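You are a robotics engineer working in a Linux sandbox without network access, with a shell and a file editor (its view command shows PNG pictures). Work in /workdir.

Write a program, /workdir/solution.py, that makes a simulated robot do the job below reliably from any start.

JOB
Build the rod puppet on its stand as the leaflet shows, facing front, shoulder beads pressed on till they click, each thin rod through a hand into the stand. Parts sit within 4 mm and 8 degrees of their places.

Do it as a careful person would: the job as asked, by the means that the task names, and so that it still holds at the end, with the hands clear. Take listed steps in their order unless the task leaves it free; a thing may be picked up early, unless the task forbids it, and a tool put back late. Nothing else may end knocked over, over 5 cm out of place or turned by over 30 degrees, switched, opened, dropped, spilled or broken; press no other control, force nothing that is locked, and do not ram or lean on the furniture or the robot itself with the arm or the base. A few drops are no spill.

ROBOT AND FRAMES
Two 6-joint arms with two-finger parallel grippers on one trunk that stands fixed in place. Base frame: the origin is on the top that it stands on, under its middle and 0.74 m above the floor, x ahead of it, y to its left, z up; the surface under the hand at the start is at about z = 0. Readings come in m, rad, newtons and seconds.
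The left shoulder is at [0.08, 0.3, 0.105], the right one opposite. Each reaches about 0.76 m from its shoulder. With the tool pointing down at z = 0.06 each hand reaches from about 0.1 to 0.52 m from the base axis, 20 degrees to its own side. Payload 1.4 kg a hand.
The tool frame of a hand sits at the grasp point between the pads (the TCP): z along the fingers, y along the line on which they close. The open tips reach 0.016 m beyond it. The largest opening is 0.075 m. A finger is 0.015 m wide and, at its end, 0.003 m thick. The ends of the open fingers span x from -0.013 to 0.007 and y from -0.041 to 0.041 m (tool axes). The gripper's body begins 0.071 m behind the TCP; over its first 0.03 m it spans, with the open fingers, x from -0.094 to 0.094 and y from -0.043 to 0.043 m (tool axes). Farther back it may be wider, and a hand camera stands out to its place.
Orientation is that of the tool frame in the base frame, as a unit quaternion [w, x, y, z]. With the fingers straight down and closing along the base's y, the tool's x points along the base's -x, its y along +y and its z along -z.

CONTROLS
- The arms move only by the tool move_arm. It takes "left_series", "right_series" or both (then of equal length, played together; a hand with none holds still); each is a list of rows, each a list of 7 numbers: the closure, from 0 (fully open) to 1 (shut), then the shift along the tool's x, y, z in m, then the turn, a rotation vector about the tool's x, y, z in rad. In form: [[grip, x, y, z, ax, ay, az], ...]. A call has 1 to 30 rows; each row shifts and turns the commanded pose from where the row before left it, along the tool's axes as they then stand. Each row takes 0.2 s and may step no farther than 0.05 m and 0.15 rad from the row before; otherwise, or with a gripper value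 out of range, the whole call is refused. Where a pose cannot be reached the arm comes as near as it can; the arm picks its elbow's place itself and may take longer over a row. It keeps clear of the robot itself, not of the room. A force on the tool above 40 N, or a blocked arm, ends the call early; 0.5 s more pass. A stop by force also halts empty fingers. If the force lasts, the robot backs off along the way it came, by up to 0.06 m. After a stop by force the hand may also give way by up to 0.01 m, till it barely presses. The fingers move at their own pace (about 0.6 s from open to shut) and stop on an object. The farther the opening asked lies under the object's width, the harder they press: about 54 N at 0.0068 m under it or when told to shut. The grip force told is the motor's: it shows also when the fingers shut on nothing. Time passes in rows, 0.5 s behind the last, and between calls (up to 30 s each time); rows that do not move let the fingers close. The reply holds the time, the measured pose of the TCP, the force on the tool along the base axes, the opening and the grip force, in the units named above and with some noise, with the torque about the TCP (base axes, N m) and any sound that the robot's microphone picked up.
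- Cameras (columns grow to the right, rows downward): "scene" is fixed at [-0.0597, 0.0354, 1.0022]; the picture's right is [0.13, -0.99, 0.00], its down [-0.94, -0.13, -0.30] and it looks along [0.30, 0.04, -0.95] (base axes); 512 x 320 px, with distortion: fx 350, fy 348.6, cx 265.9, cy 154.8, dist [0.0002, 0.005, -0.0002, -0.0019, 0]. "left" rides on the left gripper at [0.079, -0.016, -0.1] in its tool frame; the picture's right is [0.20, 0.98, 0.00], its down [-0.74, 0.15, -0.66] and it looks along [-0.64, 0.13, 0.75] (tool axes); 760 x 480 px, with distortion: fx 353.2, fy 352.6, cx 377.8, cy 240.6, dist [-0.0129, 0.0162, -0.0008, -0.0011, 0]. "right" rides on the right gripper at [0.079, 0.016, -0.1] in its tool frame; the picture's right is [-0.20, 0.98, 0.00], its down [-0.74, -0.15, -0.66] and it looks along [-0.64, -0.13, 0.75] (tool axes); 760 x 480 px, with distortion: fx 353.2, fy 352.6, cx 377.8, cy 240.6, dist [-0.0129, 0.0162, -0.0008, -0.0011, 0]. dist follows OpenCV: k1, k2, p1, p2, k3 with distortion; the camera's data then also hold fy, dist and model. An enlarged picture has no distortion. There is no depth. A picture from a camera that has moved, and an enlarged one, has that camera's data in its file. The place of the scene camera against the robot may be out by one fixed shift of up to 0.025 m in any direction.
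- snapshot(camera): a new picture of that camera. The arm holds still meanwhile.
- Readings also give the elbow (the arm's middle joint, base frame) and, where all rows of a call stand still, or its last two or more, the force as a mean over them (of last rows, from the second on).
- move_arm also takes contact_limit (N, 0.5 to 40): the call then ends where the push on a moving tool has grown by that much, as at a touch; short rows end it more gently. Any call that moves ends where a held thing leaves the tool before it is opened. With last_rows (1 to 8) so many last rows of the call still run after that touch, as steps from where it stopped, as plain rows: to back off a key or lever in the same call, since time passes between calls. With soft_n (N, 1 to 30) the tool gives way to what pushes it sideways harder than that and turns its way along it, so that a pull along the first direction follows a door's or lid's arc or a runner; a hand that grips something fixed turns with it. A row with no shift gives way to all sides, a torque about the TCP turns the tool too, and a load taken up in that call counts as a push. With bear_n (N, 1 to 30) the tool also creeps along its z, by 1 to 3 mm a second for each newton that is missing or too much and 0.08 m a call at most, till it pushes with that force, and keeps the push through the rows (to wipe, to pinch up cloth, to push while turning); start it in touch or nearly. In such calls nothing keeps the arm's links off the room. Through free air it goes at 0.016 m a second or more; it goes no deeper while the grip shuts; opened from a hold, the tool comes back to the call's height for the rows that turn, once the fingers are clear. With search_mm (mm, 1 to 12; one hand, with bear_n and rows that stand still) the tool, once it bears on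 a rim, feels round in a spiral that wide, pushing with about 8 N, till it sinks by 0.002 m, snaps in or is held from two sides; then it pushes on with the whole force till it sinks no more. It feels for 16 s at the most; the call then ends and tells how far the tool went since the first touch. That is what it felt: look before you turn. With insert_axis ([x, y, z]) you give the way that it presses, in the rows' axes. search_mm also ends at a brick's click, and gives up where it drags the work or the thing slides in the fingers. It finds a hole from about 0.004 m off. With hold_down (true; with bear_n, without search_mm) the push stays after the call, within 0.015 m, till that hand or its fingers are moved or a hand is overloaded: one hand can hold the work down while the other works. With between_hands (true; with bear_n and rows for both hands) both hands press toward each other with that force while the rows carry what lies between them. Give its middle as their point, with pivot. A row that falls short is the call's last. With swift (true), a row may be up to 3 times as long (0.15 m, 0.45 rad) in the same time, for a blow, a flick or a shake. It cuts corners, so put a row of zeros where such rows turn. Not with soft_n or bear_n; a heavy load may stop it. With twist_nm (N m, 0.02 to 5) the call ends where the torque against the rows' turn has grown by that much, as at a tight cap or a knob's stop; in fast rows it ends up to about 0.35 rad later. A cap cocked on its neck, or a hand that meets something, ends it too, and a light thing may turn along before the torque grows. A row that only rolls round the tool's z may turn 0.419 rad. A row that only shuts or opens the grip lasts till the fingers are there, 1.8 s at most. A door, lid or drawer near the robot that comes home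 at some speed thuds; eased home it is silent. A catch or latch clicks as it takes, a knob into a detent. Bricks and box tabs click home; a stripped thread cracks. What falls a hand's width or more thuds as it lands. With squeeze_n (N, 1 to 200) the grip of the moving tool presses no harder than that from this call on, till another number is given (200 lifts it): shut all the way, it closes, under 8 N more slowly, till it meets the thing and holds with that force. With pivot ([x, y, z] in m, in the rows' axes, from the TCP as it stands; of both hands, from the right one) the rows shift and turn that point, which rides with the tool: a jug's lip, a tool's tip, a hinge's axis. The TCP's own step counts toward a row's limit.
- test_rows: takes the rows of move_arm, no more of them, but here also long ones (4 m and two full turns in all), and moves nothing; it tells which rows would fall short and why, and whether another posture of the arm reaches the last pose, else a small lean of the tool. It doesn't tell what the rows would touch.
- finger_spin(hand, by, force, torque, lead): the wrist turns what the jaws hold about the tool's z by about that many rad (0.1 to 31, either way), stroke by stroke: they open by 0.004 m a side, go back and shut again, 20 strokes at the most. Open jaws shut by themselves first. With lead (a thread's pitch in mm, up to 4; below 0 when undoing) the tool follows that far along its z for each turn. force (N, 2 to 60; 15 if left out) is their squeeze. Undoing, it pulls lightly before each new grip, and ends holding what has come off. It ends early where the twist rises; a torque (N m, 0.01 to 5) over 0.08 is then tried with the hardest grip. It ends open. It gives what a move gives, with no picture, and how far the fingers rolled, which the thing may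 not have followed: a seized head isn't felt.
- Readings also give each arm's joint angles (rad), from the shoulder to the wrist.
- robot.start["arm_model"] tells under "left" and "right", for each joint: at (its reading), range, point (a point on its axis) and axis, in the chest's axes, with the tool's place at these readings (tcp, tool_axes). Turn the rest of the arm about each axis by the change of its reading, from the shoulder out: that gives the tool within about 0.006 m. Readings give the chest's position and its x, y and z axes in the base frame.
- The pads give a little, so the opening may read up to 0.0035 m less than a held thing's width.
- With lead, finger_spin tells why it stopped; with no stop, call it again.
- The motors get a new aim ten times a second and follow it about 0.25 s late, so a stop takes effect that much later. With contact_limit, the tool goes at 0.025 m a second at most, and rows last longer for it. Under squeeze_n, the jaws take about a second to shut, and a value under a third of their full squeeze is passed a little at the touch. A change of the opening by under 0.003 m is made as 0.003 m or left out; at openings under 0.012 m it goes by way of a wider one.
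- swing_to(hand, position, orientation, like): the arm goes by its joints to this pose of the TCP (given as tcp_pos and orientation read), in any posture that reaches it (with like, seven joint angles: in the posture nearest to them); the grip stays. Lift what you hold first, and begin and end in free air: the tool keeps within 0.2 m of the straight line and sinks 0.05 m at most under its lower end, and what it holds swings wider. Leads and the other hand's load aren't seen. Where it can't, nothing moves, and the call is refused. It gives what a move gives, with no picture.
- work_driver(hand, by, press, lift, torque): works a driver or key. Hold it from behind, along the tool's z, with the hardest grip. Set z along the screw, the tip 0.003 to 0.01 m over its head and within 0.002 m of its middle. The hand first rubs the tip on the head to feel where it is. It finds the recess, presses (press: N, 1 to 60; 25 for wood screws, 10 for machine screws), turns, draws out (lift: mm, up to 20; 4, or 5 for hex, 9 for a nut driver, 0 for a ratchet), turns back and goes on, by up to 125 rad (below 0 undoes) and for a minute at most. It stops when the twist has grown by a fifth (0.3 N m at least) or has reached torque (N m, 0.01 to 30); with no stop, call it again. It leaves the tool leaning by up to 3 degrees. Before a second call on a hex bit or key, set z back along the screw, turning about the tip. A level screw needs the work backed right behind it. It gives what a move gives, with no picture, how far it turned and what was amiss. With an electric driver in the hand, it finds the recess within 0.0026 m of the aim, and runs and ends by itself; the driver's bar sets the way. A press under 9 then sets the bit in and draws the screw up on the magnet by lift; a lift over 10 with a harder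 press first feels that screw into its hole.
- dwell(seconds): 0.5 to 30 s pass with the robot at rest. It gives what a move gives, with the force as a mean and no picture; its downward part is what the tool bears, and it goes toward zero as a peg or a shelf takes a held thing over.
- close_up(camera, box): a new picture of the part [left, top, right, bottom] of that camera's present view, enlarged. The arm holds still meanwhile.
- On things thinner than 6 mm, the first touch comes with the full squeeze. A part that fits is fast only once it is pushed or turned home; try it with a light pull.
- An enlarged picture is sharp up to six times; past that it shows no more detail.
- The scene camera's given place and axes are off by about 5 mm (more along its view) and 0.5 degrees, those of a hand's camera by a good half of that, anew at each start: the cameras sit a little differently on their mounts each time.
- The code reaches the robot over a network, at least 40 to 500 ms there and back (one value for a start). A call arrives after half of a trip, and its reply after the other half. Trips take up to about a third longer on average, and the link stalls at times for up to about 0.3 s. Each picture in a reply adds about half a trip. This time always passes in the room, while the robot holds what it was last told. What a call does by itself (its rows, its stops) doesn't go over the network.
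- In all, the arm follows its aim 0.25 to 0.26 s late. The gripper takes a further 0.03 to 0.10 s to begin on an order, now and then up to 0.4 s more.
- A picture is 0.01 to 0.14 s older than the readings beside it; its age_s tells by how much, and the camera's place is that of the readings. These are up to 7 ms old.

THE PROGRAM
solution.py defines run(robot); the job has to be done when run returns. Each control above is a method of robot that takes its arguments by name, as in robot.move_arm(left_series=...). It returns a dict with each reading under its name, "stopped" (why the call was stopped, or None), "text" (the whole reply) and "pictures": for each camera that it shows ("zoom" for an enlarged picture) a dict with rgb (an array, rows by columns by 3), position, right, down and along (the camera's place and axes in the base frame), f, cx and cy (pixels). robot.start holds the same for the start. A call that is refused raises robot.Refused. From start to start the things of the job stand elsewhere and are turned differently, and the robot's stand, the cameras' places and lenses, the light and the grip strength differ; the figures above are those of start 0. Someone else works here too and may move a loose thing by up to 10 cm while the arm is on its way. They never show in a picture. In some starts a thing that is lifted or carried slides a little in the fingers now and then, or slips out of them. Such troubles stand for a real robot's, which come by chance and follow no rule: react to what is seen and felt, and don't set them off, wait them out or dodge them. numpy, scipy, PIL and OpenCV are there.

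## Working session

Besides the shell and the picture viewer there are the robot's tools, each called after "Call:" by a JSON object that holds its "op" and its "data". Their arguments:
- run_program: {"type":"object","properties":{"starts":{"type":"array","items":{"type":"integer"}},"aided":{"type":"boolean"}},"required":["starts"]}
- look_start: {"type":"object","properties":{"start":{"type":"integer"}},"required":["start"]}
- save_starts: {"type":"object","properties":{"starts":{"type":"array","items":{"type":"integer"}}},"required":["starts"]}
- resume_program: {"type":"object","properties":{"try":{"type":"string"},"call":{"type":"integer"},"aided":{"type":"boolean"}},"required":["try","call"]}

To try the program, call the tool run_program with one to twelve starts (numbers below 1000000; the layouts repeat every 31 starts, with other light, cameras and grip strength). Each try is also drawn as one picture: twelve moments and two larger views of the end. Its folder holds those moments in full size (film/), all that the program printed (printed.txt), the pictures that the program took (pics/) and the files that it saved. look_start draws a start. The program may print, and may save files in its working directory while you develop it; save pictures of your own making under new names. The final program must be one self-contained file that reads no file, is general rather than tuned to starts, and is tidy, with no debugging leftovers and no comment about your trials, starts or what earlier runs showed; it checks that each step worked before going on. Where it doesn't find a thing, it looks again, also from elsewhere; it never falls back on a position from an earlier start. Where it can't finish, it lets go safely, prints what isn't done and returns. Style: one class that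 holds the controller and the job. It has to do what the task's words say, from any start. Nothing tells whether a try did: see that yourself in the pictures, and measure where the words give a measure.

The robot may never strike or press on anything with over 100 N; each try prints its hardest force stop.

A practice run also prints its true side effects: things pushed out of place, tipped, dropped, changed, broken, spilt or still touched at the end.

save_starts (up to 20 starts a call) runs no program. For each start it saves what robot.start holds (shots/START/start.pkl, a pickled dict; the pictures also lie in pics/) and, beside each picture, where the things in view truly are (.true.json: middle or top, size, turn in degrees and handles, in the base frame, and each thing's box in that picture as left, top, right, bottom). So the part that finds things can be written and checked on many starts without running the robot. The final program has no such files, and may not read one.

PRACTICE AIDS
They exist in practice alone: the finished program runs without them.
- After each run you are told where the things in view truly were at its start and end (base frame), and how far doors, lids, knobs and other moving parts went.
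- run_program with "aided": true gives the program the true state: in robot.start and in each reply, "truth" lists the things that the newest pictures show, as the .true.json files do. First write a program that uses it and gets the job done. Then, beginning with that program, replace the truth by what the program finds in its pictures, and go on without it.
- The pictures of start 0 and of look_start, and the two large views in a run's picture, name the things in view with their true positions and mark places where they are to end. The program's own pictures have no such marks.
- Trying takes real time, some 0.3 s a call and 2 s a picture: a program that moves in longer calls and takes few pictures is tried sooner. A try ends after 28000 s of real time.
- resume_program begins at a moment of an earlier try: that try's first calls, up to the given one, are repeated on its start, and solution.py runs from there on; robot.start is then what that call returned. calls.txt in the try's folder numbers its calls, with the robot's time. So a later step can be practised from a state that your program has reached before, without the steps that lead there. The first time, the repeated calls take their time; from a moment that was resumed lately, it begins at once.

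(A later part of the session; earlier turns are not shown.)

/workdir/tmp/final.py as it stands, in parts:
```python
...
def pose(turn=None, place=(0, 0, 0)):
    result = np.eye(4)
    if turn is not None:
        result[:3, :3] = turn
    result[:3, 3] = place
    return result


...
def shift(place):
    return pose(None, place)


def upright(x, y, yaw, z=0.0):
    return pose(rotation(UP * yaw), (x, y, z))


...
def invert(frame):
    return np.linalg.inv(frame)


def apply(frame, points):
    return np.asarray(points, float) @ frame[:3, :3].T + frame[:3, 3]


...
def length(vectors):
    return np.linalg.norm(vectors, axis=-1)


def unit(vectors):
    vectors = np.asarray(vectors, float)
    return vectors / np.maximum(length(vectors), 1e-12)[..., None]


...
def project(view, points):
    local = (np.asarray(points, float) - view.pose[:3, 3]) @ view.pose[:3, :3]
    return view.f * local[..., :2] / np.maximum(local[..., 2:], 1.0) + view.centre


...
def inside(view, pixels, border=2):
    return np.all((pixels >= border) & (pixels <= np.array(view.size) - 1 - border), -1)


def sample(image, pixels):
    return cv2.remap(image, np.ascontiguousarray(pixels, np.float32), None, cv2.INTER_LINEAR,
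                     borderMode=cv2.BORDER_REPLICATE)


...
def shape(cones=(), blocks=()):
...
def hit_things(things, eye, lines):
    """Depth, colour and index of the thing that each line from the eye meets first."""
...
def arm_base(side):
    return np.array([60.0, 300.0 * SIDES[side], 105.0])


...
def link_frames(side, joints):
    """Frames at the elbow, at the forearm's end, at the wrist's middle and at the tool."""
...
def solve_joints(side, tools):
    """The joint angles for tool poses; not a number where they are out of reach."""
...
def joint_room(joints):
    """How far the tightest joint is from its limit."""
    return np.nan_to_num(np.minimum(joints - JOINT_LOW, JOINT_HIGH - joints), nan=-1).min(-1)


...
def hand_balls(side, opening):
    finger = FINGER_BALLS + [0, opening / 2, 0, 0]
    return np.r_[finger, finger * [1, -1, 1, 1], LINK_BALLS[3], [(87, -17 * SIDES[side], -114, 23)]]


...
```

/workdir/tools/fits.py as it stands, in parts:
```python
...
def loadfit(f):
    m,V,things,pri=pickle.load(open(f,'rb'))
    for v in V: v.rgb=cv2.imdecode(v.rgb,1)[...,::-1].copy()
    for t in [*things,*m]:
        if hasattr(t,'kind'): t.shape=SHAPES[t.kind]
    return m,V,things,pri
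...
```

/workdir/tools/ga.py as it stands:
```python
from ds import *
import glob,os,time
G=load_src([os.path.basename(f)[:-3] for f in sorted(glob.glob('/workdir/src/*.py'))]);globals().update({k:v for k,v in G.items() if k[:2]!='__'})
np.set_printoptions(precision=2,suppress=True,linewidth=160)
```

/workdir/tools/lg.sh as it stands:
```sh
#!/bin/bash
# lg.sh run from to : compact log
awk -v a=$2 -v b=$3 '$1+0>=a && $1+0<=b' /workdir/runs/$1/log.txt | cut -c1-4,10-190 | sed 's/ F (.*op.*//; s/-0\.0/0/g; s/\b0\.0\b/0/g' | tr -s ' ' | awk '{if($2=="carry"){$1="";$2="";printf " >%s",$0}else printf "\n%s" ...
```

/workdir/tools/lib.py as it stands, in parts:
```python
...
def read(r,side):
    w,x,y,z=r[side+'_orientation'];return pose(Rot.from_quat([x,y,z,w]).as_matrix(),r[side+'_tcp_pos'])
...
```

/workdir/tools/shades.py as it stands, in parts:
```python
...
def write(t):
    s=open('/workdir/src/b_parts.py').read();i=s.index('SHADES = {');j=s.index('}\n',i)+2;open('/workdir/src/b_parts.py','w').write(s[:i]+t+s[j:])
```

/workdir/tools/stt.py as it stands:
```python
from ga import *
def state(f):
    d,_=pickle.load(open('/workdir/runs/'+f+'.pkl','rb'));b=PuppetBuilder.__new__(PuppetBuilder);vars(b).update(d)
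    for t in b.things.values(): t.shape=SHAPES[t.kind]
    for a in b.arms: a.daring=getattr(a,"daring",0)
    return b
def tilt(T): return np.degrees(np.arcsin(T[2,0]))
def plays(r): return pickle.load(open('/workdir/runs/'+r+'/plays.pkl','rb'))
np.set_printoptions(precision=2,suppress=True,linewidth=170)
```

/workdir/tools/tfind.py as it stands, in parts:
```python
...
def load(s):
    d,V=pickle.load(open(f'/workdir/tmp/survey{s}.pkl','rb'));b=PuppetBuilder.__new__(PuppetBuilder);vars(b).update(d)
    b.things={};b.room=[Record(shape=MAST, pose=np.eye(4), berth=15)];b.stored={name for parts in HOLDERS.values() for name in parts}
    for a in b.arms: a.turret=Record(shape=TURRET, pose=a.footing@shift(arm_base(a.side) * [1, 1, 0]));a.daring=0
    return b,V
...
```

```bash
cd /workdir; cat > tmp/own.py <<'E'
import sys,glob,re;sys.path.insert(0,'tools')
from stt import *
D=pickle.load(open('tmp/rolls.pkl','rb'))
L=[];seen=set()
for r,c,side,q,hi,lo,op,_,by in D:
    k=(side,*np.round(q*30).astype(int))
    if k in seen or joint_room(q)<0: continue
    seen.add(k)
    for lim,s in((hi,1),(lo,-1)):
        a=q+np.eye(6)[5]*lim;b=a+np.eye(6)[5]*s*.1745
        if abs(b[5])<2.05: L.append((side,b,op,1,r,c))
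        if abs(a[5])<2.06 and lim!=0: L.append((side,a,op,0,r,c))
def parts(side,q,op):
    hand=hand_balls(side,op);n=len(FINGER_BALLS);rad=hand[:,3]+16*(np.arange(len(hand))<2*n)*(hand[:,2]<-10)
    elbow,_,wrist,tool=link_frames(side,q);out=[length(wrist[:2,3]-arm_base(side)[:2])-58];idx=[0]
    for fr,low,high,berth in[(shift(arm_base(f)*[-1,-1,0])@tool,(0,-71,0),(0,71,38),30) for f in SIDES]+[(invert(elbow)@tool,-UPPER_ARM*UP,0,37)]:
        l=apply(fr,hand[:,:3]);g=length(l-np.clip(l,low,high))-rad-berth;out.append(g.min());idx.append((hand[g.argmin()],l[g.argmin()]))
    return np.array(out),idx
if __name__=='__main__':
    R=[parts(*l[:3]) for l in L];g=np.array([r[0].min() for r in R]);y=np.array([l[3] for l in L])
    print(len(y),y.sum());print('free',np.histogram(g[y==0],[-99,-20,-10,-5,0,5,10,20,999])[0]);print('blocked',np.histogram(g[y==1],[-99,-20,-10,-5,0,5,10,20,999])[0])
    for l,r in zip(L,R):
        if l[3] and r[0].min()>3: print(l[4],l[5],l[0][0],l[1],int(l[2]),np.round(r[0]),r[1][r[0].argmin()])
E
python tmp/own.py | cut -c1-220 | head -50
```

```text
9145 873
free [ 138   83   51   60   44   28   42 7826]
blocked [243 103  35  27   8   8  19 430]
012_start0 319 r [ 0.17 -0.34  2.44  0.91 -0.66  2.04] 31 [126. 453. 129.  91.] (array([-84., -35., -78.,  18.]), array([ 128.02,  -69.34, -267.27]))
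012_start0 325 r [ 0.17 -0.31  2.48  0.85 -0.66  2.05] 12 [126. 452. 130.  88.] (array([-84., -35., -78.,  18.]), array([ 124.19,  -69.32, -277.01]))
012_start0 327 r [ 0.17 -0.35  2.39  0.98 -0.66  2.05] 12 [126. 456. 145.  95.] (array([-84., -35., -78.,  18.]), array([ 132.59,  -69.32, -255.66]))
013_start1 85 l [-0.6   0.36  1.09  1.2  -0.32  0.35] 75 [325. 296. 375. 145.] (array([  87.,  -17., -114.,   23.]), array([204.31,  11.21, -18.54]))
013_start1 154 r [ 1.38 -0.15  2.45  0.97 -0.46 -1.71] 55 [136. 267.  22.  58.] (array([-83. ,  39.7, -58. ,  12. ]), array([ 43.12, 130.38,  68.7 ]))
013_start1 155 r [ 1.4  -0.08  2.5   0.87 -0.47 -1.7 ] 55 [138. 266.  16.  66.] (array([-83. ,  39.7, -58. ,  12. ]), array([ 42.47, 131.11,  47.45]))
013_start1 158 r [ 1.39 -0.07  2.51  0.83 -0.47 -1.7 ] 55 [138. 265.  17.  70.] (array([-83. ,  39.7, -58. ,  12. ]), array([ 42.89, 131.96,  41.12]))
013_start1 159 r [ 1.39 -0.07  2.5   0.84 -0.47 -1.71] 55 [139. 264.  18.  70.] (array([-83. ,  39.7, -58. ,  12. ]), array([ 43.33, 132.89,  42.79]))
013_start2 107 l [-0.59  0.56  1.13  0.61 -1.04  0.31] 75 [409. 350. 344. 226.] (array([ -44.,    0., -185.,   36.]), array([259.33,  16.42, 148.85]))
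013_start2 148 r [ 1.9  -0.3   2.53  1.05 -0.79  1.91] 55 [103. 267.   9.  47.] (array([ -4.5, -39.8, -58. ,  12. ]), array([ -0.17, 127.97,  73.68]))
013_start2 151 r [ 1.9  -0.3   2.53  1.05 -0.79  1.94] 55 [103. 267.   9.  47.] (array([ -4.5, -39.8, -58. ,  12. ]), array([ -1.23, 128.43,  71.95]))
013_start3 80 r [ 0.46  0.57  1.    1.1   0.61 -0.52] 75 [383. 408. 327. 178.] (array([  87.,   17., -114.,   23.]), array([238.04, -11.68,   4.97]))
013_start4 192 r [ 1.24 -0.07  2.38  0.08  0.49 -1.39] 54 [215. 126. 192. 175.] (array([-29.84, -31.56, -16.  ,   4.16]), array([  76.34, -213.34,  107.59]))
013_start4 193 r [ 1.25 -0.02  2.44 -0.03  0.49 -1.21] 54 [214. 121. 178. 170.] (array([-29.84, -31.56, -16.  ,   4.16]), array([  77.56, -216.16,   83.24]))
013_start4 196 r [ 1.25  0.    2.44 -0.06  0.49 -1.03] 54 [216. 120. 176. 170.] (array([-29.84, -31.56, -16.  ,   4.16]), array([  80.46, -216.85,   72.81]))
013_start5 383 l [-0.95 -0.13  1.18  1.33  0.12  0.49] 17 [161. 307. 425. 124.] (array([  87.,  -17., -114.,   23.]), array([175.9 ,  53.15, -20.96]))
016_start0 107 r [-0.01 -0.6   1.74  1.45  0.01  1.74] 27 [ 49. 510. 244. 148.] 0
016_start0 107 r [-0.01 -0.6   1.74  1.45  0.01 -1.93] 27 [ 49. 526. 239. 142.] 0
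016_start0 161 l [-1.14 -0.15  2.31  0.88  0.82 -2.05] 55 [168. 122. 204. 121.] (array([-83. ,  39.8, -58. ,  12. ]), array([ 162.76,   90.19, -253.93]))
016_start3 73 r [0.06 0.82 0.95 1.34 1.4  0.22] 75 [410. 502. 348.  85.] (array([  87.,   17., -114.,   23.]), array([111.08,  58.94,  73.11]))
016_start3 80 r [ 0.46  0.59  0.97  1.09  0.62 -0.53] 75 [389. 410. 333. 182.] (array([  87.,   17., -114.,   23.]), array([240.97, -11.54,  11.37]))
016_start3 94 l [ 0.31 -0.6   1.75  1.46 -0.01  1.76] 27 [ 50. 236. 557. 144.] 0
016_start3 94 l [ 0.31 -0.6   1.75  1.46 -0.01 -1.73] 27 [ 50. 233. 556. 145.] 0
016_start3 95 r [-0.08 -0.61  1.75  1.44 -0.01  1.93] 75 [ 48. 514. 218. 118.] 0
016_start3 95 r [-0.08 -0.61  1.75  1.44 -0.01 -1.74] 75 [ 48. 524. 223. 124.] 0
016_start3 144 l [ 0.29 -0.61  1.75  1.45  0.01  1.74] 55 [ 48. 225. 550. 132.] 0
016_start3 144 l [ 0.29 -0.61  1.75  1.45  0.01 -1.76] 55 [ 48. 224. 548. 132.] 0
016_start3 145 r [-0.09 -0.6   1.75  1.45  0.    1.92] 75 [ 50. 514. 217. 117.] 0
016_start3 145 r [-0.09 -0.6   1.75  1.45  0.   -1.75] 75 [ 50. 524. 222. 122.] 0
016_start3 155 l [-0.7  -0.2   2.55  0.8   0.87 -2.05] 55 [125.  99. 330.  78.] (array([-83.  ,  39.95, -58.  ,  12.  ]), array([ 106.62,   92.83, -287.96]))
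016_start3 264 r [-0.09 -0.6   1.73  1.46 -0.01  1.92] 31 [ 47. 534. 238. 140.] 0
016_start3 264 r [-0.09 -0.6   1.73  1.46 -0.01 -1.92] 31 [ 47. 537. 240. 140.] 0
016_start3 295 r [-0.08 -0.6   1.75  1.45 -0.01  1.93] 31 [ 49. 531. 235. 139.] 0
016_start3 295 r [-0.08 -0.6   1.75  1.45 -0.01 -1.74] 31 [ 49. 530. 241. 145.] 0
016_start3 296 l [ 0.3  -0.61  1.75  1.46  0.    1.92] 31 [ 49. 235. 557. 137.] 0
016_start3 296 l [ 0.3  -0.61  1.75  1.46  0.   -1.91] 31 [ 49. 229. 559. 137.] 0
016_start3 312 r [0.31 0.1  0.59 1.39 0.76 1.22] 31 [164. 547. 456. 183.] 0
016_start4 158 l [-0.01 -0.6   1.75  1.45  0.    1.75] 55 [ 49. 230. 516. 133.] 0
016_start4 158 l [-0.01 -0.6   1.75  1.45  0.   -1.74] 55 [ 49. 230. 506. 133.] 0
016_start4 159 r [ 0.01 -0.59  1.75  1.45 -0.01  1.93] 27 [ 52. 518. 237. 140.] 0
016_start4 159 r [ 0.01 -0.59  1.75  1.45 -0.01 -1.91] 27 [ 52. 523. 237. 141.] 0
016_start4 165 r [ 1.24 -0.01  2.43 -0.02  0.5  -1.22] 54 [216. 119. 179. 171.] (array([-29.84, -31.56, -16.  ,   4.16]), array([  77.64, -215.38,   81.59]))
016_start4 214 l [-1.3   0.05  2.05  0.86  0.04  1.16] 29 [230. 158. 162. 176.] (array([ -4.5, -26.5, -58. ,  12. ]), array([  99.83, -249.09,  109.72]))
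016_start4 215 l [-1.3   0.06  2.07  0.84  0.04  0.98] 29 [230. 152. 162. 153.] (array([ -4.5, -26.5, -58. ,  12. ]), array([  91.68, -247.53,  103.92]))
016_start4 330 r [-2.17 -0.55  2.48  1.22  0.52 -2.04] 31 [ 74. 587.  28.  34.] (array([-23.21,  19.86, -16.  ,   4.16]), array([ -27.28, -129.92,   82.27]))
016_start4 333 r [-2.17 -0.55  2.52  1.16  0.52 -2.04] 31 [ 74. 588.  26.  34.] (array([-29.84,  19.86, -16.  ,   4.16]), array([ -22.79, -132.67,   75.91]))
016_start4 337 r [-2.19 -0.51  2.6   1.03  0.53 -1.9 ] 31 [ 77. 583.  17.  37.] (array([-28.59,  23.31, -35.  ,   7.81]), array([ -32.98, -125.86,   67.66]))Traceback (most recent call last):
  File "/workdir/tmp/own.py", line 23, in <module>
    if l[3] and r[0].min()>3: print(l[4],l[5],l[0][0],l[1],int(l[2]),np.round(r[0]),r[1][r[0].argmin()])
                              ~~~~~^^^^^^^^^^^^^^^^^^^^^^^^^^^^^^^^^^^^^^^^^^^^^^^^^^^^^^^^^^^^^^^^^^^^^
BrokenPipeError: [Errno 32] Broken pipe
```

```bash
cd /workdir; python - <<'E'
s=open('tmp/own.py').read()
s=s.replace("a=q+np.eye(6)[5]*lim;b=a+np.eye(6)[5]*s*.1745","T=link_frames(side,q)[3];a,b=solve_joints(side,np.array([T@upright(0,0,lim),T@upright(0,0,lim+s*.1745)]))")
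s=s.replace("if abs(b[5])<2.05:","if joint_room(b)>0.03 and abs(lim)<3:").replace("if abs(a[5])<2.06 and lim!=0","if joint_room(a)>-.02 and lim!=0")
s=s.replace("print(l[4],l[5],l[0][0],l[1],int(l[2]),np.round(r[0]),r[1][r[0].argmin()])","print(l[4][:3]+l[4][9:],l[5],l[0][0],l[1],int(l[2]),np.round(r[0]).astype(int),r[0].argmin() and np.round(np.concatenate(r[1][r[0].argmin()])).astype(int))")
open('tmp/own.py','w').write(s)
E
python tmp/own.py > tmp/o.txt; wc -l tmp/o.txt; head -3 tmp/o.txt; tail -n +4 tmp/o.txt | awk 'NR%2==0' | cut -c1-160 | head -40
```

```text
206 tmp/o.txt
18576 593
free [   31    29    29    88   186   241   491 16888]
blocked [  6  40  70 162 156  27  14 118]
0132 144 r [ 1.97 -0.12  2.37  1.1  -0.76  0.61] 55 [142 234  40  11] [  87   17 -114   23   64   29 -267]
0132 148 r [ 1.95 -0.08  2.43  0.98 -0.78  0.76] 55 [143 224  26  32] [  87   17 -114   23  -71   78   73]
0134 60 l [ 2.   -0.35  2.42  1.23 -0.81  1.15] 74 [104  43 537   8] [  87  -17 -114   23   54   39 -278]
0134 192 r [ 1.32 -0.16  2.53 -0.    0.43 -1.33] 54 [187 129 160 151] [  -6  -29   14    2   62 -217   62]
0134 196 r [ 1.3  -0.05  2.52 -0.11  0.45 -0.99] 54 [200 121 157 156] [ -30  -32  -16    4   61 -228   67]
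0164 116 l [ 0.26 -0.44  2.49  0.94 -1.04  0.87] 38 [106  44 427   3] [  87  -17 -114   23   51    0 -300]
0164 214 l [-1.49 -0.01  2.15  0.85  0.07  0.97] 29 [210 128 157 138] [  -4  -26  -58   12   45 -239  103]
0164 330 r [-2.26 -0.34  2.4   1.13  0.52 -0.74] 31 [115 511  27   4] [  87   17 -114   23   50  -40 -244]
0164 337 r [-2.21 -0.55  2.62  1.05  0.53 -1.92] 31 [ 70 576   9  29] [ -29   23  -35    8  -30 -119   67]
0173 503 l [-0.89  0.2   1.29  1.25  1.   -0.01] 8 [282 263 410 121] [  87  -17 -114   23  177   34  -45]
0173 506 l [-0.89  0.19  1.32  1.21  1.01  0.  ] 8 [283 261 406 125] [  87  -17 -114   23  182   35  -52]
0174 211 r [ 1.33 -0.15  2.52 -0.01  0.44 -1.32] 54 [188 127 161 152] [  -6  -29   14    2   59 -216   63]
0174 216 r [ 1.32 -0.06  2.54 -0.11  0.44 -1.17] 54 [196 120 154 152] [ -30  -32  -16    4   53 -229   70]
0174 316 r [ 1.51 -0.25  2.51  0.01  0.06 -1.13] 44 [181 138 161 152] [ -30  -27  -16    4   40 -236  119]
0174 320 r [ 1.49 -0.18  2.58 -0.15  0.07 -0.96] 44 [183 129 137 145] [ -30  -27  -16    4   46 -236   92]
0174 325 r [ 1.52 -0.26  2.6  -0.09  0.05 -1.46] 29 [169 137 146 136] [ -44    0 -185   36  209   -1 -225]
0174 484 r [-2.19 -0.49  2.58  1.    0.52 -1.53] 31 [ 83 546  15  35] [   0   23  -35    8  -48 -116   58]
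0174 487 r [-2.27 -0.33  2.41  1.12  0.52 -0.75] 31 [114 509  24   4] [  87   17 -114   23   49  -41 -247]
0174 509 r [-1.6  -0.65  2.59  1.03 -0.41  1.49] 31 [ 66 586   8  28] [   0  -24  -35    8  -19 -120   70]
0174 519 r [-2.12 -0.48  2.48  1.03  0.41 -0.74] 31 [ 97 511  21   5] [  87   17 -114   23   44  -49 -260]
0174 520 r [-2.02 -0.73  2.65  1.02  0.4  -1.86] 31 [ 51 577   7  23] [ -38   23  -35    8  -14 -119   73]
0174 523 r [-2.02 -0.68  2.66  0.96  0.4  -1.68] 31 [ 59 575  11  30] [ -27   26  -46   10  -26 -119   75]
01910 159 l [ 0.11 -0.3   2.52  1.01 -0.86  1.  ] 55 [109  28 400   5] [  87  -17 -114   23   43   27 -304]
01910 623 r [ 1.28  0.18  1.7   0.88 -0.84 -0.79] 10 [289 217 253 150] [  87   17 -114   23  188  -93  -68]
01910 625 r [ 1.25  0.23  1.71  0.83 -0.83 -0.47] 10 [299 211 210 144] [  87   17 -114   23  192  -68 -109]
01911 507 l [-1.52  0.48  1.7   0.13  0.11  0.62] 31 [375 274   5 232] [-30 -20 -16   4  37  74  79]
01911 517 l [-1.48  0.47  1.75  0.11 -0.04  0.94] 31 [367 298   3 232] [-38 -21 -25   6  33  88  79]
01911 521 l [-1.43  0.53  1.66  0.13 -0.08  0.28] 31 [384 271   9 232] [-10 -20 -16   4  54  77  62]
01911 547 l [-1.47  0.48  1.71  0.13 -0.04  0.77] 31 [372 288   5 232] [-30 -20 -16   4  40  78  75]
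01912 347 r [ 1.47  0.22  1.99  0.92  0.   -1.  ] 12 [252 129 153 158] [ -83  -18  -58   12   13 -252   84]
01912 357 l [-1.3  -0.17  2.33  0.41  0.01 -1.17] 28 [194 160 156 168] [  3 -19 -16   4  41 266  91]
01912 360 l [-1.3  -0.14  2.37  0.34  0.   -1.16] 28 [195 156 152 164] [  3 -19 -16   4  41 265  75]
01912 361 l [-1.33 -0.08  2.36  0.28  0.02 -0.84] 28 [206 142 148 168] [  64    0 -118   15  -22 -243  110]
01912 364 l [-1.31 -0.08  2.41  0.23  0.01 -1.  ] 28 [201 151 149 162] [  3 -19 -16   4  39 266  50]
01912 368 l [-1.3  -0.13  2.41  0.28  0.01 -1.16] 12 [193 151 158 159] [  -6   35  -78   18   50 -256   92]
01912 369 l [-1.29 -0.15  2.37  0.33  0.   -1.16] 12 [195 156 158 164] [  -6   35  -78   18   52 -258  103]
01913 256 l [-1.46 -0.4   2.59  0.15  0.39 -1.1 ] 55 [147 127 169 129] [  -4   40  -58   12   53 -240   91]
01913 259 l [-1.46 -0.36  2.64  0.07  0.4  -1.1 ] 55 [146 121 166 121] [ -44    0 -185   36  194   -7 -238]
01913 260 l [-1.5  -0.26  2.63 -0.01  0.43 -0.78] 55 [160 109 160 128] [  64    0 -118   15  -35 -219   66]
01913 263 l [-1.48 -0.27  2.69 -0.07  0.41 -0.94] 55 [153 118 161 118] [ -44    0 -185   36  190   -8 -243]
```

```bash
cd /workdir; cat > tmp/own2.py <<'E'
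import sys;sys.path.insert(0,'tmp')
from own import *
from scipy.optimize import minimize
X=[];U=[];y=[];M=[];keep=[]
for l in L:
    side,q,op=l[:3];hand=hand_balls(side,op);elbow,_,wrist,tool=link_frames(side,q);P=apply(tool,hand[:,:3])
    g=parts(side,q,op)[0];m=(length(P[:,:2])-hand[:,3]).min()
    if g[0]>10 and (g.min()<45 or m<110): X.append(P);U.append(g[3]);y.append(l[3]);keep.append(l)
X=np.array(X);y=np.array(y);U=np.array(U);print(len(y),y.sum())
n=len(FINGER_BALLS);fin=(np.arange(len(hand))<2*n)*(hand[:,2]<-10)
A=np.abs(X-[60,0,0]);A[...,1]=np.abs(np.abs(X[...,1])-300)
def gaps(p):
    r=hand[:,3]+p[4]*fin+p[8]*(hand[:,2]>=-10)
    g1=(length(np.maximum(A-p[:3],0))-r).min(1)-p[3]
    g2=(length(X[...,:2])-r).min(1)-p[5]
    g3=(length(np.maximum(np.abs(X)-[p[7],p[7],p[9]],0))-r).min(1)-p[3]
    return np.array([g1,g2,U-p[6],g3])
def loss(p): g=gaps(p).min(0);return np.log1p(np.logaddexp(0,(2*y-1)*g/2)).sum()
for p0 in([0,71,38,30,16,50,0,30,0,20],[30,90,60,10,10,50,0,60,0,30]):
    r=minimize(loss,p0,method='Powell',options=dict(xtol=.05,ftol=1e-3));g=gaps(r.x);print(r.x,r.fun,loss(np.array(p0)))
    for k in range(4):
        s=g.argmin(0)==k;print(k,[np.histogram(g[k][s&(y==v)],[-99,-10,-5,0,5,10,20,999])[0] for v in(0,1)])
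E
OPENBLAS_NUM_THREADS=1 python tmp/own2.py
```

```text
3228 550
[  7.98  81.27  34.68  26.61 -28.28  17.59   1.84  42.6   16.08  10.63] 453.9257828805355 840.1347871166826
0 [array([  0,   2,  10,  37,  44,  50, 167]), array([ 2, 13,  8, 16, 10,  6,  1])]
1 [array([  2,   6,  12,  12,  15,  51, 543]), array([15,  9,  6, 12,  9,  5,  2])]
2 [array([  1,  21,  77, 155, 144, 211, 850]), array([ 63,  94, 159,  82,   4,   5,   0])]
3 [array([  1,   0,   8,  13,  23,  48, 175]), array([0, 0, 7, 7, 3, 7, 5])]
[ 14.49  88.18  52.08  12.03  12.64  15.6    1.78  61.45 -10.29  18.59] 437.90208011331345 848.008397558194
0 [array([  1,   0,  16,  30,  45,  71, 160]), array([ 0,  7, 19, 18,  8,  4,  0])]
1 [array([  2,   4,   9,  17,  16,  36, 547]), array([17,  5,  8, 12,  8,  4,  0])]
2 [array([  1,  20,  76, 162, 137, 209, 813]), array([ 63,  91, 161,  82,   5,   1,   1])]
3 [array([  1,   9,   4,  20,  27,  50, 195]), array([ 1,  3, 16,  5,  5,  6,  0])]
```

```bash
cd /workdir; cat > tmp/a.py <<'E'
import glob,re
n=0
for f in sorted(glob.glob('runs/0[12]*_start*/log.txt')):
    if f[5:8]<'016': continue
    L=open(f).read().split('\n');held=None
    for i,l in enumerate(L):
        if 'picked' in l: held=1;n+=1;k=0
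        if 'let go' in l: held=None
        if held and ' fit ' in l:
            m=re.findall(r'([a-z]+) s(\d+)/(\d+) d\((.*?)\) r\((.*?)\)',l)[-1];d=list(map(float,m[3].split()));r=list(map(float,m[4].split()))
            k+=1
            if abs(d[2])>3 or max(map(abs,r[:2]))>4: print(f[5:-8],l[:4],k,m);held=None
print(n)
E
python tmp/a.py | tail -40
```

```text
017_start6  351 17 ('arm', '66', '260', '0.4 1.4 -0.1', '-5.6 1.0 -3.3')
019_start10  115 2 ('skirt', '59', '164', '3.7 -0.8 3.4', '-1.4 0.8 0.0')
019_start10  602 2 ('rod', '77', '72', '-11.2 3.2 1.2', '1.5 5.6 0.2')
019_start11   88 4 ('rod', '73', '154', '3.4 -4.1 -7.4', '-1.1 -0.9 -0.0')
019_start11  382 2 ('arm', '74', '260', '-0.6 0.9 1.3', '4.2 0.3 2.0')
019_start12  231 4 ('torso', '42', '472', '3.1 5.0 6.1', '-0.7 0.0 -1.0')
019_start12  532 2 ('head', '68', '239', '-2.9 0.6 -4.8', '0.2 2.0 5.8')
019_start13  118 2 ('skirt', '62', '175', '6.9 -5.3 5.3', '4.8 -0.8 -0.1')
019_start14  147 2 ('skirt', '58', '157', '4.6 2.4 -3.4', '-0.2 -1.5 -0.0')
019_start14  760 6 ('rod', '62', '101', '3.0 4.1 5.7', '0.0 0.3 0.0')
019_start2  320 2 ('arm', '64', '260', '0.6 2.5 5.9', '-1.5 0.1 2.2')
019_start34  253 2 ('arm', '72', '258', '0.1 -0.6 1.0', '4.4 1.9 1.2')
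019_start4  160 2 ('skirt', '72', '168', '-1.4 -1.8 3.7', '0.3 1.9 0.0')
019_start4  388 1 ('arm', '76', '260', '1.3 1.5 -1.0', '4.7 -4.1 4.2')
019_start6  127 2 ('skirt', '69', '158', '-2.4 -1.5 2.2', '-0.4 5.7 -0.0')
019_start6  416 10 ('bead', '45', '100', '5.5 5.2 -3.4', '-3.3 2.2 -0.1')
019_start7  371 4 ('bead', '68', '85', '2.6 1.3 -0.0', '-5.3 3.2 -0.1')
019_start7  647 11 ('rod', '75', '188', '0.9 -2.5 -3.4', '-1.0 -0.4 -0.0')
019_start8   85 2 ('rod', '83', '154', '3.0 0.4 -3.7', '-0.2 0.1 -0.0')
019_start8  133 2 ('skirt', '63', '453', '2.3 0.5 3.7', '0.6 1.3 -0.0')
019_start8  233 2 ('sash', '60', '253', '-1.1 2.6 4.1', '0.3 0.3 -0.0')
019_start8  384 2 ('arm', '73', '260', '-0.2 0.3 3.4', '-2.1 -1.3 -1.1')
019_start8  437 2 ('bead', '71', '47', '-0.0 0.2 3.2', '-1.8 2.6 0.0')
019_start8  793 2 ('rod', '72', '74', '-13.6 1.1 1.8', '0.4 6.1 0.3')
019_start9  369 2 ('sash', '51', '252', '0.4 -1.7 3.9', '0.6 -0.2 -0.0')
019_start9  495 2 ('arm', '55', '87', '2.1 1.0 -3.1', '-4.1 3.6 -2.3')
019_start9  798 2 ('rod', '75', '78', '-12.2 2.2 0.8', '0.8 5.2 0.2')
019_start9  862 5 ('rod', '64', '75', '1.9 2.6 4.7', '-0.1 -0.2 -0.0')
021_start33  118 4 ('skirt', '70', '311', '-0.0 0.5 4.7', '-0.8 -0.2 0.0')
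021_start33  180 5 ('sash', '46', '418', '0.2 0.1 5.7', '-0.5 0.0 0.0')
021_start33  359 2 ('arm', '41', '66', '5.7 -2.7 -5.6', '4.8 7.3 -6.2')
021_start37   77 3 ('rod', '81', '193', '1.8 -0.2 -3.2', '-0.6 -0.1 -0.0')
021_start42  196 3 ('sash', '54', '260', '0.0 2.4 -1.3', '-4.4 -0.3 0.0')
021_start42  694 4 ('rod', '68', '95', '0.5 -0.5 4.0', '-0.0 -0.3 0.0')
022_start33  120 6 ('skirt', '74', '312', '0.4 -1.8 5.8', '-1.1 -1.2 -0.0')
022_start33  740 11 ('rod', '73', '138', '3.0 -0.5 -3.1', '-0.7 -1.4 -0.0')
022_start40   80 3 ('rod', '89', '109', '0.9 0.6 -3.1', '-0.1 -1.0 -0.0')
022_start44  140 4 ('skirt', '63', '305', '0.8 1.0 3.1', '0.2 -1.2 0.0')
022_start65   69 2 ('rod', '83', '30', '-0.3 0.6 4.9', '0.8 0.6 -0.0')
440
```

```bash
cd /workdir; tools/lg.sh 022_start39 335 400 | grep -v "  fit .. torso s[0-9/]* d([^)]*) r([^)]*)$" | cut -c1-330; tools/lg.sh 022_start39 466 492 | cut -c1-300; python tmp/pr2.py 022 | tail -30 | cut -c1-160
```

```text
 > 3.0 (-1.8 -0.1 1.7) > 3.0 (-1.2 -0.3 3.0) > 3.0 (-0.3 0.3 3.0) > -2.0 (0.4 -0.4 -1.6) > -5.1 (1.3 -0.3 -1.8) > -5.3 (1.5 -0.1 -2.9) > 7.0 (2.6 -0.7 7.2)
 344 fit slr torso s65/742 d(-0.1 -0.6 0.1) r(-0.2 0.2 -0.3)
 344 fit slr torso s66/754 d(0 -0.1 0.1) r(-0.1 0.2 0) red arm s71/642 d(0.2 1.7 1.7) r(0.6 -0.6 1.4)
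 344 fit slr torso s66/754 d(0 -0.1 0.1) r(-0.1 0.2 0) red arm s71/642 d(0.2 1.7 1.7) r(0.6 -0.6 1.4)
 344 measured (2.8 0.1 8.8) tilt (-0.2 1.2) (0.1 0.1) > 3.0 (-0.2 1.0 3.2) > 3.0 (0.3 1.3 3.4) > 3.0 (0.3 1.0 3.1) > 3.0 (0.1 0.9 3.3) > -2.0 (2.1 -0.9 0.1) > -3.4 (1.9 -0.3 -0.5) > -4.0 (1.9 0.3 -0.8) > 7.0 (1.3 0 7.9)
 359 fit slrrr torso s66/1067 d(0 -0.4 0.2) r(0.1 0 -0.8)
 359 fit slrrr torso s67/1109 d(-0.1 -0.3 0.2) r(-0.1 -0.2 0.1) red arm s71/1141 d(1.3 2.3 -1.2) r(0.8 -1.0 2.0)
 359 fit slrrr torso s67/1109 d(-0.1 -0.3 0.2) r(-0.1 -0.1 0.1) red arm s71/1141 d(1.3 2.3 -1.2) r(0.8 -1.0 2.0)
 359 measured (2.5 2.7 7.7) tilt (-0.8 0.3) (-0.2 0.2) > 3.0 (1.0 1.6 1.7) > 3.0 (0.4 1.0 2.3) > 3.0 (0.3 0.5 2.8) > -2.0 (0.3 0 -2.1) > -5.6 (1.3 0 -1.5) > -5.0 (0.7 -0.3 -2.2) > 7.0 (2.7 -0.3 6.2)
 373 fit srlrr torso s67/1239 d(-0.1 0 0.2) r(0.4 -0.1 -0.2)
 373 fit srlrr torso s68/1227 d(0 0.5 -0.1) r(0.4 -0.2 -0.2) red arm s67/1188 d(-0.4 -0.3 0.6) r(1.2 -1.0 2.5)
 373 fit srlrr torso s68/1227 d(0 0.5 -0.1) r(0.4 -0.3 -0.2) red arm s67/1186 d(-0.4 -0.4 0.6) r(1.2 -1.0 2.5)
 373 measured (0.9 -2.2 7.6) tilt (-0.5 0.3) (-0.3 -0.4) > 3.0 (1.2 -2.0 3.3) > 3.0 (1.1 -1.5 3.4) > 3.0 (0.9 -1.0 3.5) > 3.0 (-1.1 0.2 3.0) > -2.0 (0.2 -0.6 -1.9) > -5.4 (0.4 -0.4 -1.4) > -4.9 (0.6 -0.9 -2.2) > 7.0 (2.4 -1.3 6.5)
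 388 fit slrrr torso s69/1194 d(-0.1 -0.2 0.2) r(0.4 -0.2 -1.1)
 388 fit slrrr torso s70/1207 d(-0.1 0.1 0.1) r(0.4 0 0) red arm s70/1192 d(0.1 -0.6 0.8) r(1.2 -0.8 2.3)
 388 fit slrrr torso s70/1206 d(-0.1 0 0.1) r(0.4 -0.1 0) red arm s70/1192 d(0.1 -0.6 0.8) r(1.2 -0.8 2.3)
 388 measured (2.7 -1.1 7.4) tilt (-0.2 -0.9) (-0.1 -0.4) > 3.0 (0 0.8 2.8) > 3.0 (0.1 0.3 2.6) > -2.0 (0.4 -0.5 -1.3) > -4.8 (-0.3 0.4 -4.9) > 0 (-0.7 0.9 -1.1) > 0 (-0.1 0.4 1.2)
 394 let go
 399 fit ls torso s55/520 d(-0.2 -0.1 0.2) r(0.3 0.2 4.6)
 399 fit ls red arm s72/423 d(-1.3 0.8 -0.5) r(-1.4 -1.9 0.1)
 399 home red arm top (0 0) h 0 yaw -2.0 | yaws 1 -3 | true 1 -3
 399 === STEP a blue arm cpu 118

 466 fit r bead s80/62 d(-0.3 0.2 0.3) r(0.5 -0.1 0)
 472 fit rsl torso s49/701 d(-0.3 0.4 0) r(0.7 0.8 0.5)
 472 fit rsl torso s57/584 d(-0.2 0.6 -0.2) r(0.7 0.4 0) bead s74/113 d(0.1 1.1 -1.8) r(-1.2 1.1 0)
 472 fit rsl torso s56/583 d(-0.1 0.6 -0.2) r(0.6 0.4 -0.1) bead s74/113 d(0.2 1.1 -1.8) r(-1.4 1.1 0)
 472 measured (0 1.0 16.9) tilt (0.8 1.8) (0.4 -0.7) > 8.0 (-1.5 0.9 10.8)
 475 fit rl torso s46/448 d(0 -0.1 0) r(0.2 -0.4 -0.3)
 475 fit rl torso s52/362 d(0.2 -0.1 -0.2) r(0.3 -0.1 -0.1) bead s74/111 d(-1.5 1.5 -0.4) r(-1.3 0.8 0)
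 475 fit rl torso s53/365 d(0.3 0 -0.2) r(0.3 -0.2 -0.1) bead s77/111 d(-1.5 1.5 -0.5) r(-2.4 1.3 0)
 475 measured (-3.0 3.0 10.4) tilt (-0.3 -0.6) (-0.2 -0.3) > 3.0 (-1.6 1.3 1.0) > 3.0 (-1.3 0.1 6.4) > 3.0 (-0.9 0.3 5.6) > 3.0 (-0.3 0.1 3.7) > -2.0 (-0.1 0.9 -2.7) > -6.2 (0.6 0.6 -5.9)
 486 STOPPED stopped in row 2 (right hand): the arm was blocked (hand on something outside); the commanded pose is now the measured one
 486 TEXT heard: snap
 487 press True
 487 let go
 492 fit lr torso s40/441 d(-0.2 -0.2 0) r(0.1 -0.5 -3.9)
 492 fit lr red arm s65/310 d(0.1 0.1 0.1) r(-0.2 -1.5 1.0)
 492 fit lr bead s73/138 d(0.4 -0.3 0.3) r(0.9 0.9 0)
 492 home first bead top (0 0) h 0 | yaws -13 -16 -15 | true -13 -17 -1
 492 === STEP a second bead cpu 133
0
```

```bash
cd /workdir; cat tools/fits.py; cat src/c_fitting.py
```

```text
from ga import *
def loadfit(f):
    m,V,things,pri=pickle.load(open(f,'rb'))
    for v in V: v.rgb=cv2.imdecode(v.rgb,1)[...,::-1].copy()
    for t in [*things,*m]:
        if hasattr(t,'kind'): t.shape=SHAPES[t.kind]
    return m,V,things,pri
def draw(things,w,others,size=380):
    E=[visible_edges(t,w,[o for o in others+w.robot if o is not t]) for t in things];P=project(w,E[-1].points)
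    if len(P)<3: return np.zeros((size,size,3),np.uint8)
    m=(P.min(0)+P.max(0))/2;k=size/(np.ptp(P,axis=0).max()*1.25+8);A=np.array([[k,0,size/2-k*m[0]],[0,k,size/2-k*m[1]]])
    im=cv2.warpAffine(w.rgb,A,(size,size),flags=cv2.INTER_CUBIC);im=(255*(im/255)**0.75).astype(np.uint8)
    for e in E:
        for p in project(w,e.points)@A[:,:2].T+A[:,2]: cv2.circle(im,(int(p[0]*16),int(p[1]*16)),14,(0,255,255),-1,cv2.LINE_AA,4)
    return im
# ---------------------------------------------------------------- fitting things to pictures

TONE_LOW, TONE_STEP, TONE_COUNT = np.array([-1.6, -1.2, -2.4]), np.array([0.05, 0.04, 0.1]), np.array([60, 60, 40])
TABLE_LEVELS, SHEEN_LEVELS = np.array([128, 65, 88]), np.array([92, 84, 88])


def tones(view, pixels):
    """Redness, blueness and brightness at the pixels, as logarithms relative to the table's colour."""
    levels = np.log(sample(view.rgb, pixels) + np.float32(8)) - view.balance
    levels[..., [0, 2]] -= levels[..., [1]]
    return levels[..., [0, 2, 1]]


def likeness_table(lights):
    """For every colour, how well each tone suits it, from 0 to 1. The last row, for NOTHING, is all ones.

    Lights: the ways in which the colours may be seen, each as a share of the full light, a sheen and a weight."""
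    cells = TONE_LOW + (np.indices(TONE_COUNT).reshape(3, -1).T + 0.5) * TONE_STEP
    table = np.zeros((len(SHADES) + 1, len(cells)), np.float32)
    for (colour, shades), (light, sheen, weight) in itertools.product(SHADES.items(), lights):
        for shade in np.array(shades):
            levels = np.exp(shade[2] + np.array([shade[0], shade[1], 0])) * TABLE_LEVELS
            middle = np.log(((levels - 8) * light + 8 + sheen * SHEEN_LEVELS) / TABLE_LEVELS)
            middle[:2] -= middle[2]
            squares = (((cells - middle) / (shade[3:] + 0.03 * (1 - light))) ** 2).sum(1)
            table[colour] = np.maximum(table[colour], weight * np.exp(-0.25 * np.maximum(squares - 4, 0)))
    table[NOTHING] = 1
    return table


LIKENESS = likeness_table([(1, 0, 1)])
LIKENESS_IN_SHADOW = likeness_table([(1, 0, 1), (0.55, 0, 0.86), (0.3, 0, 0.74), (0.6, 0.2, 0.7), (0.6, 0.6, 0.5)])


def tone_cells(tone):
    cell = np.clip((tone - TONE_LOW) / TONE_STEP, 0, TONE_COUNT - 1).astype(int)
    return (cell[..., 0] * TONE_COUNT[1] + cell[..., 1]) * TONE_COUNT[2] + cell[..., 2]


def edge_scores(view, edges, pixels, reach):
    """From 0 to 1, how much the picture looks like these edges when they are laid at these pixels."""
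    sides = [tones(view, pixels + sign * edges.across * reach) for sign in (-1, 1)]
    cells = [tone_cells(side) for side in sides]
    contrast = (sides[0] - sides[1]) ** 2 @ np.array([2.0, 2.0, 1.0])
    score = contrast / (contrast + 0.012)
    for k in (0, 1):
        known = 0.1 + 0.9 * LIKENESS_IN_SHADOW[edges.colours[k], cells[k]]
        score *= np.where(edges.colours[k] == NOTHING, 1 - 0.5 * LIKENESS[edges.colours[1 - k], cells[k]], known)
    return score


def expected_edges(thing, view, things, most):
    """A thing's visible edges with their pixels and with how these move as the thing moves."""
    edges = visible_edges(thing, view, [t for t in [*things, *view.robot] if t is not thing])
    if len(edges.points) < 6:
        return None
    chosen = np.unique(np.linspace(0, len(edges.points) - 1, most).astype(int))
    points, normals = edges.points[chosen], edges.normals[chosen]
    axes = thing.pose[:3, :3].T
    moves = np.concatenate([np.broadcast_to(axes[:, None], (3, *points.shape)),
                            np.cross(axes[:, None], points - thing.pose[:3, 3])])
    pixels = project(view, points)
    along = unit(project(view, points + 0.01 * unit(np.cross(normals, points - view.pose[:3, 3]))) - pixels)
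    across = along[:, ::-1] * [1, -1]
    scale = ((project(view, points + 0.01 * normals) - pixels) * across).sum(1) / 0.01
    return Record(points=points, normals=normals, colours=edges.colours[:, chosen], pixels=pixels, moves=moves,
                  across=across * np.sign(scale)[:, None], scale=np.abs(scale),
                  flow=(project(view, points + 1e-4 * moves) - pixels) / 1e-4)


def search(thing, views, things, rounds=4, tries=250):
    """Moves a thing, within its doubt, to where its edges suit the views best. Gives the score there."""
    shown = [(view, edges) for view in views if (edges := expected_edges(thing, view, things, 70))]
    if not shown:
        return 0.0
    chance = np.random.default_rng(0)
    root = np.linalg.cholesky(thing.doubt)
    best, spread, score = np.zeros(6), 1.3 * np.eye(6), 0.0
    for _ in range(rounds):
        guesses = best + chance.normal(size=(tries, 6)) @ spread.T * np.linspace(0, 1.2, tries)[:, None] ** 0.5
        scores = -0.002 * (guesses ** 2).sum(1)
        for view, edges in shown:
            blur = np.sqrt(np.mean(np.tensordot((root @ spread).T, edges.flow, 1) ** 2) * 6)
            reach = np.maximum(np.clip(0.5 * blur, 0.5 * edges.scale, thing.shape.radius / 14 * edges.scale), 1.8)
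            pixels = edges.pixels + np.tensordot(guesses @ root.T, edges.flow, 1)
            scores += edge_scores(view, edges, pixels, reach[:, None]).sum(1) / sum(len(e.points) for _, e in shown)
        elite = guesses[np.argsort(-scores)[:tries // 14]]
        best, score = elite[0], scores.max()
        spread = np.linalg.cholesky(0.35 * np.cov(elite.T) + 0.05 * spread @ spread.T)
    thing.pose = thing.pose @ from_step(root @ best)
    return score


def measure_edges(view, edges, reach):
    """How far each edge truly lies from where it is expected (mm), and how clear it is."""
    span = np.maximum(reach * edges.scale, 1.5)
    offsets = np.linspace(-1.3, 1.3, 23)[:, None] * span
    pixels = edges.pixels + offsets[..., None] * edges.across
    stride = np.maximum(0.12 * span, 1)[:, None] * edges.across
    slope = length(sum(sample(view.rgb, pixels + aside + stride).astype(float) - sample(view.rgb, pixels + aside - stride)
                       for aside in np.multiply.outer([-1.5, 0, 1.5], edges.across[:, ::-1] * [1, -1])))
    before, here, after = slope[:-2], slope[1:-1], slope[2:]
    clear = edge_scores(view, edges, pixels[1:-1], np.maximum(0.6 * edges.scale, 2)[:, None])
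    clear *= (here >= before) & (here > after)
    peak = np.argmax(clear * np.sqrt(here) * np.exp(-0.5 * (offsets[1:-1] / span) ** 2), 0), np.arange(len(span))
    between = (after[peak] - before[peak]) / np.maximum(2 * (2 * here[peak] - before[peak] - after[peak]), 1e-6)
    found = offsets[1:-1][peak] + np.clip(between, -0.5, 0.5) * (offsets[1] - offsets[0])
    faint = np.clip(0.14 * length(sample(view.rgb, edges.pixels[None])[0].astype(float)), 9, 20)
    return found / edges.scale, clear[peak] * np.minimum(here[peak] / faint, 1)


def refine(movers, views, things, priors):
    """Fits several things to the edges in several views at once, allowing for a small error of each view.

    Sets each thing's pose, doubt and support (how much of its outline the pictures bear out)."""
    count = 6 * len(movers)
    size = count + len(views) * (3 + len(movers))
    errors = np.zeros(size - count)
    for reach in (1.8, 1.0, 0.6):
        rows, gaps, weights, noises, tally = [], [], [], [], np.zeros((len(movers), 2))
        for (v, view), (m, thing) in itertools.product(enumerate(views), enumerate(movers)):
            edges = expected_edges(thing, view, things, 260)
            if not edges:
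                continue
            row, first = np.zeros((len(edges.points), size)), count + v * (3 + len(movers))
            row[:, 6 * m:6 * m + 6] = (edges.moves * edges.normals).sum(2).T
            row[:, first:first + 3] = edges.normals * view.error
            outward = ((edges.points - edges.points.mean(0)) * edges.normals).sum(1)
            noise = np.hypot(0.15, 0.25 / edges.scale)
            row[:, first + 3 + m] = 0.6 * noise * outward / (np.abs(outward).mean() + 0.1)
            known = row[:, count:] @ errors
            edges.pixels = edges.pixels + (known * edges.scale)[:, None] * edges.across
            gap, clear = measure_edges(view, edges, reach)
            tally[m] += clear.sum(), len(clear)
            rows.append(row), gaps.append(gap + known), noises.append(noise)
            weights.append(clear ** 2 * min(1, 50 / len(clear)) / noise ** 2)
        for thing, (borne, expected) in zip(movers, tally):
            thing.support, thing.shown = borne / max(expected, 12), int(expected)
        if not rows:
            return
        rows, gaps, weights, noises = map(np.concatenate, (rows, gaps, weights, noises))
        belief, start, step = np.eye(size), np.zeros(size), np.r_[np.zeros(count), errors]
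        for m, (thing, (prior, doubt)) in enumerate(zip(movers, priors)):
            belief[6 * m:6 * m + 6, 6 * m:6 * m + 6] = np.linalg.inv(doubt)
            start[6 * m:6 * m + 6] = to_step(invert(thing.pose) @ prior)
        for width in np.geomspace(4 * reach, 1.3, 6):
            weighted = rows.T * weights / (1 + ((gaps - rows @ step) / (width * noises)) ** 2 / 2) ** 2
            doubt = np.linalg.inv(belief + weighted @ rows)
            step = doubt @ (belief @ start + weighted @ gaps)
        errors = step[count:]
        for m, thing in enumerate(movers):
            thing.pose = thing.pose @ from_step(step[6 * m:6 * m + 6])
            thing.doubt = doubt[6 * m:6 * m + 6, 6 * m:6 * m + 6]


def fit(movers, views, things):
    priors = [(thing.pose, thing.doubt) for thing in movers]
    for thing in movers:
        search(thing, views, things, 5, 600)
    refine(movers, views, things, priors)


def align(view, known, things):
    """Shifts a view sideways until some things of known pose suit it."""
    shown = [edges for thing in known if (edges := expected_edges(thing, view, things, 80))]
    best, count = np.zeros(3), sum(len(edges.points) for edges in shown) + 10
    for stride, steps in ((0.9, 17), (0.25, 6)):
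        shifts = best + stride * np.array(list(itertools.product(range(-steps, steps + 1), repeat=2))) @ view.pose[:3, :2].T
        scores = -0.016 * length(shifts)
        for edges in shown:
            reach = np.maximum(0.8 * stride * edges.scale, 1.8)[:, None]
            scores += edge_scores(view, edges, project(view, edges.points + shifts[:, None]), reach).sum(1) / count
        best = shifts[scores.argmax()]
    view.pose = shift(-best) @ view.pose


def surface_tones(thing, view, things):
    """The colours that a view should show at some points of a thing, and the cells of the tones that it has there."""
    points = apply(thing.pose, line_points(thing.shape, np.array([500.0, 0, 0]), 5)[0])
    points = points[::len(points) // 150 + 1]
    points = points + 2 * unit(middle_of(thing) - points)
    pixels, eye = project(view, points), view.pose[:3, 3]
    _, colours, index = hit_things([thing, *things, *view.robot], eye, unit(points - eye))
    shown = (index == 0) & inside(view, pixels)
    return colours[shown], tone_cells(tones(view, pixels[None]))[0, shown]


def colour_match(thing, views, things):
    """From 0 to 1, how well the views show a thing's colours where it should be."""
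    matches = [LIKENESS_IN_SHADOW[surface_tones(thing, view, things)] for view in views]
    return np.concatenate([np.zeros(3), *matches]).mean()


def bare_share(thing, view, things):
    """From 0 to 1, how much bare table a view shows where a thing should be."""
    colours, cells = surface_tones(thing, view, things)
    return np.sum(LIKENESS[TABLE, cells] > LIKENESS_IN_SHADOW[colours, cells] + 0.1) / (len(cells) + 10)


def middle_of(thing):
    return apply(thing.pose, thing.shape.middle)


def doubt_of(shifts, turns, about=np.eye(4)):
    """Covariance of a thing's pose from deviations in mm and degrees along the axes of a frame fixed to it."""
    turn, lever = about[:3, :3], np.cross(np.eye(3), about[:3, 3])
    carry = np.block([[turn, lever @ turn], [np.zeros((3, 3)), turn]])
    return carry @ np.diag(np.r_[np.broadcast_to(shifts, 3), np.radians(np.broadcast_to(turns, 3))] ** 2) @ carry.T
```

```bash
cd /workdir; cat > tmp/a.py <<'E'
import sys,glob;sys.path.insert(0,'tools')
from fits import *
xs=np.arange(-50,75,.2);ys=np.arange(-75,75,.2);G_=np.stack(np.meshgrid(xs,ys,[26],indexing='ij'),-1)[:,:,0]
tot=np.zeros((*G_.shape[:2],3));cnt=np.zeros(G_.shape[:2])+1e-3
for f in sorted(glob.glob('runs/022*/fits/*mainrod.pkl')+glob.glob('runs/022*/fits/*thinrod.pkl')):
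    m,V,things,pri=loadfit(f)
    if m[0].kind!='stand': continue
    P=apply(m[0].pose,G_)
    for v in V:
        px=project(v,P);eye=v.pose[:3,3];s=P[::8,::8].reshape(-1,3)
        ok=hit_things([m[0]]+[t for t in things+v.robot if t is not m[0]],eye,unit(s-eye))[2].reshape(P[::8,::8].shape[:2])==0
        ok=cv2.resize(cv2.erode(ok.astype(np.uint8),np.ones((3,3))),P.shape[1::-1])*inside(v,px)*(v.f/length(eye-P[0,0]))**2
        tot+=ok[...,None]*sample(v.rgb,px);cnt+=ok
im=tot/cnt[...,None];g=im.mean(2)
for c,r in(((0,0),9),((46,-41),6),((46,41),6)):
    d=length(G_[...,:2]-c);w=np.maximum(np.median(g[(d>r)&(d<r+1)])*.85-g,0)*(d<r);print(c,(G_[...,:2]*w[...,None]).sum((0,1))/w.sum())
im=np.clip(im*2,0,255).astype(np.uint8)
for c in((0,0),(46,-41),(46,41)): cv2.drawMarker(im,(int((c[1]+75)*5),int((c[0]+50)*5)),(0,255,255),0,10)
cv2.imwrite('tmp/m.jpg',im[...,::-1])
E
OPENBLAS_NUM_THREADS=1 python tmp/a.py
```

```text
(0, 0) [0.22 0.11]
(46, -41) [ 45.5  -40.32]
(46, 41) [45.56 40.75]
```

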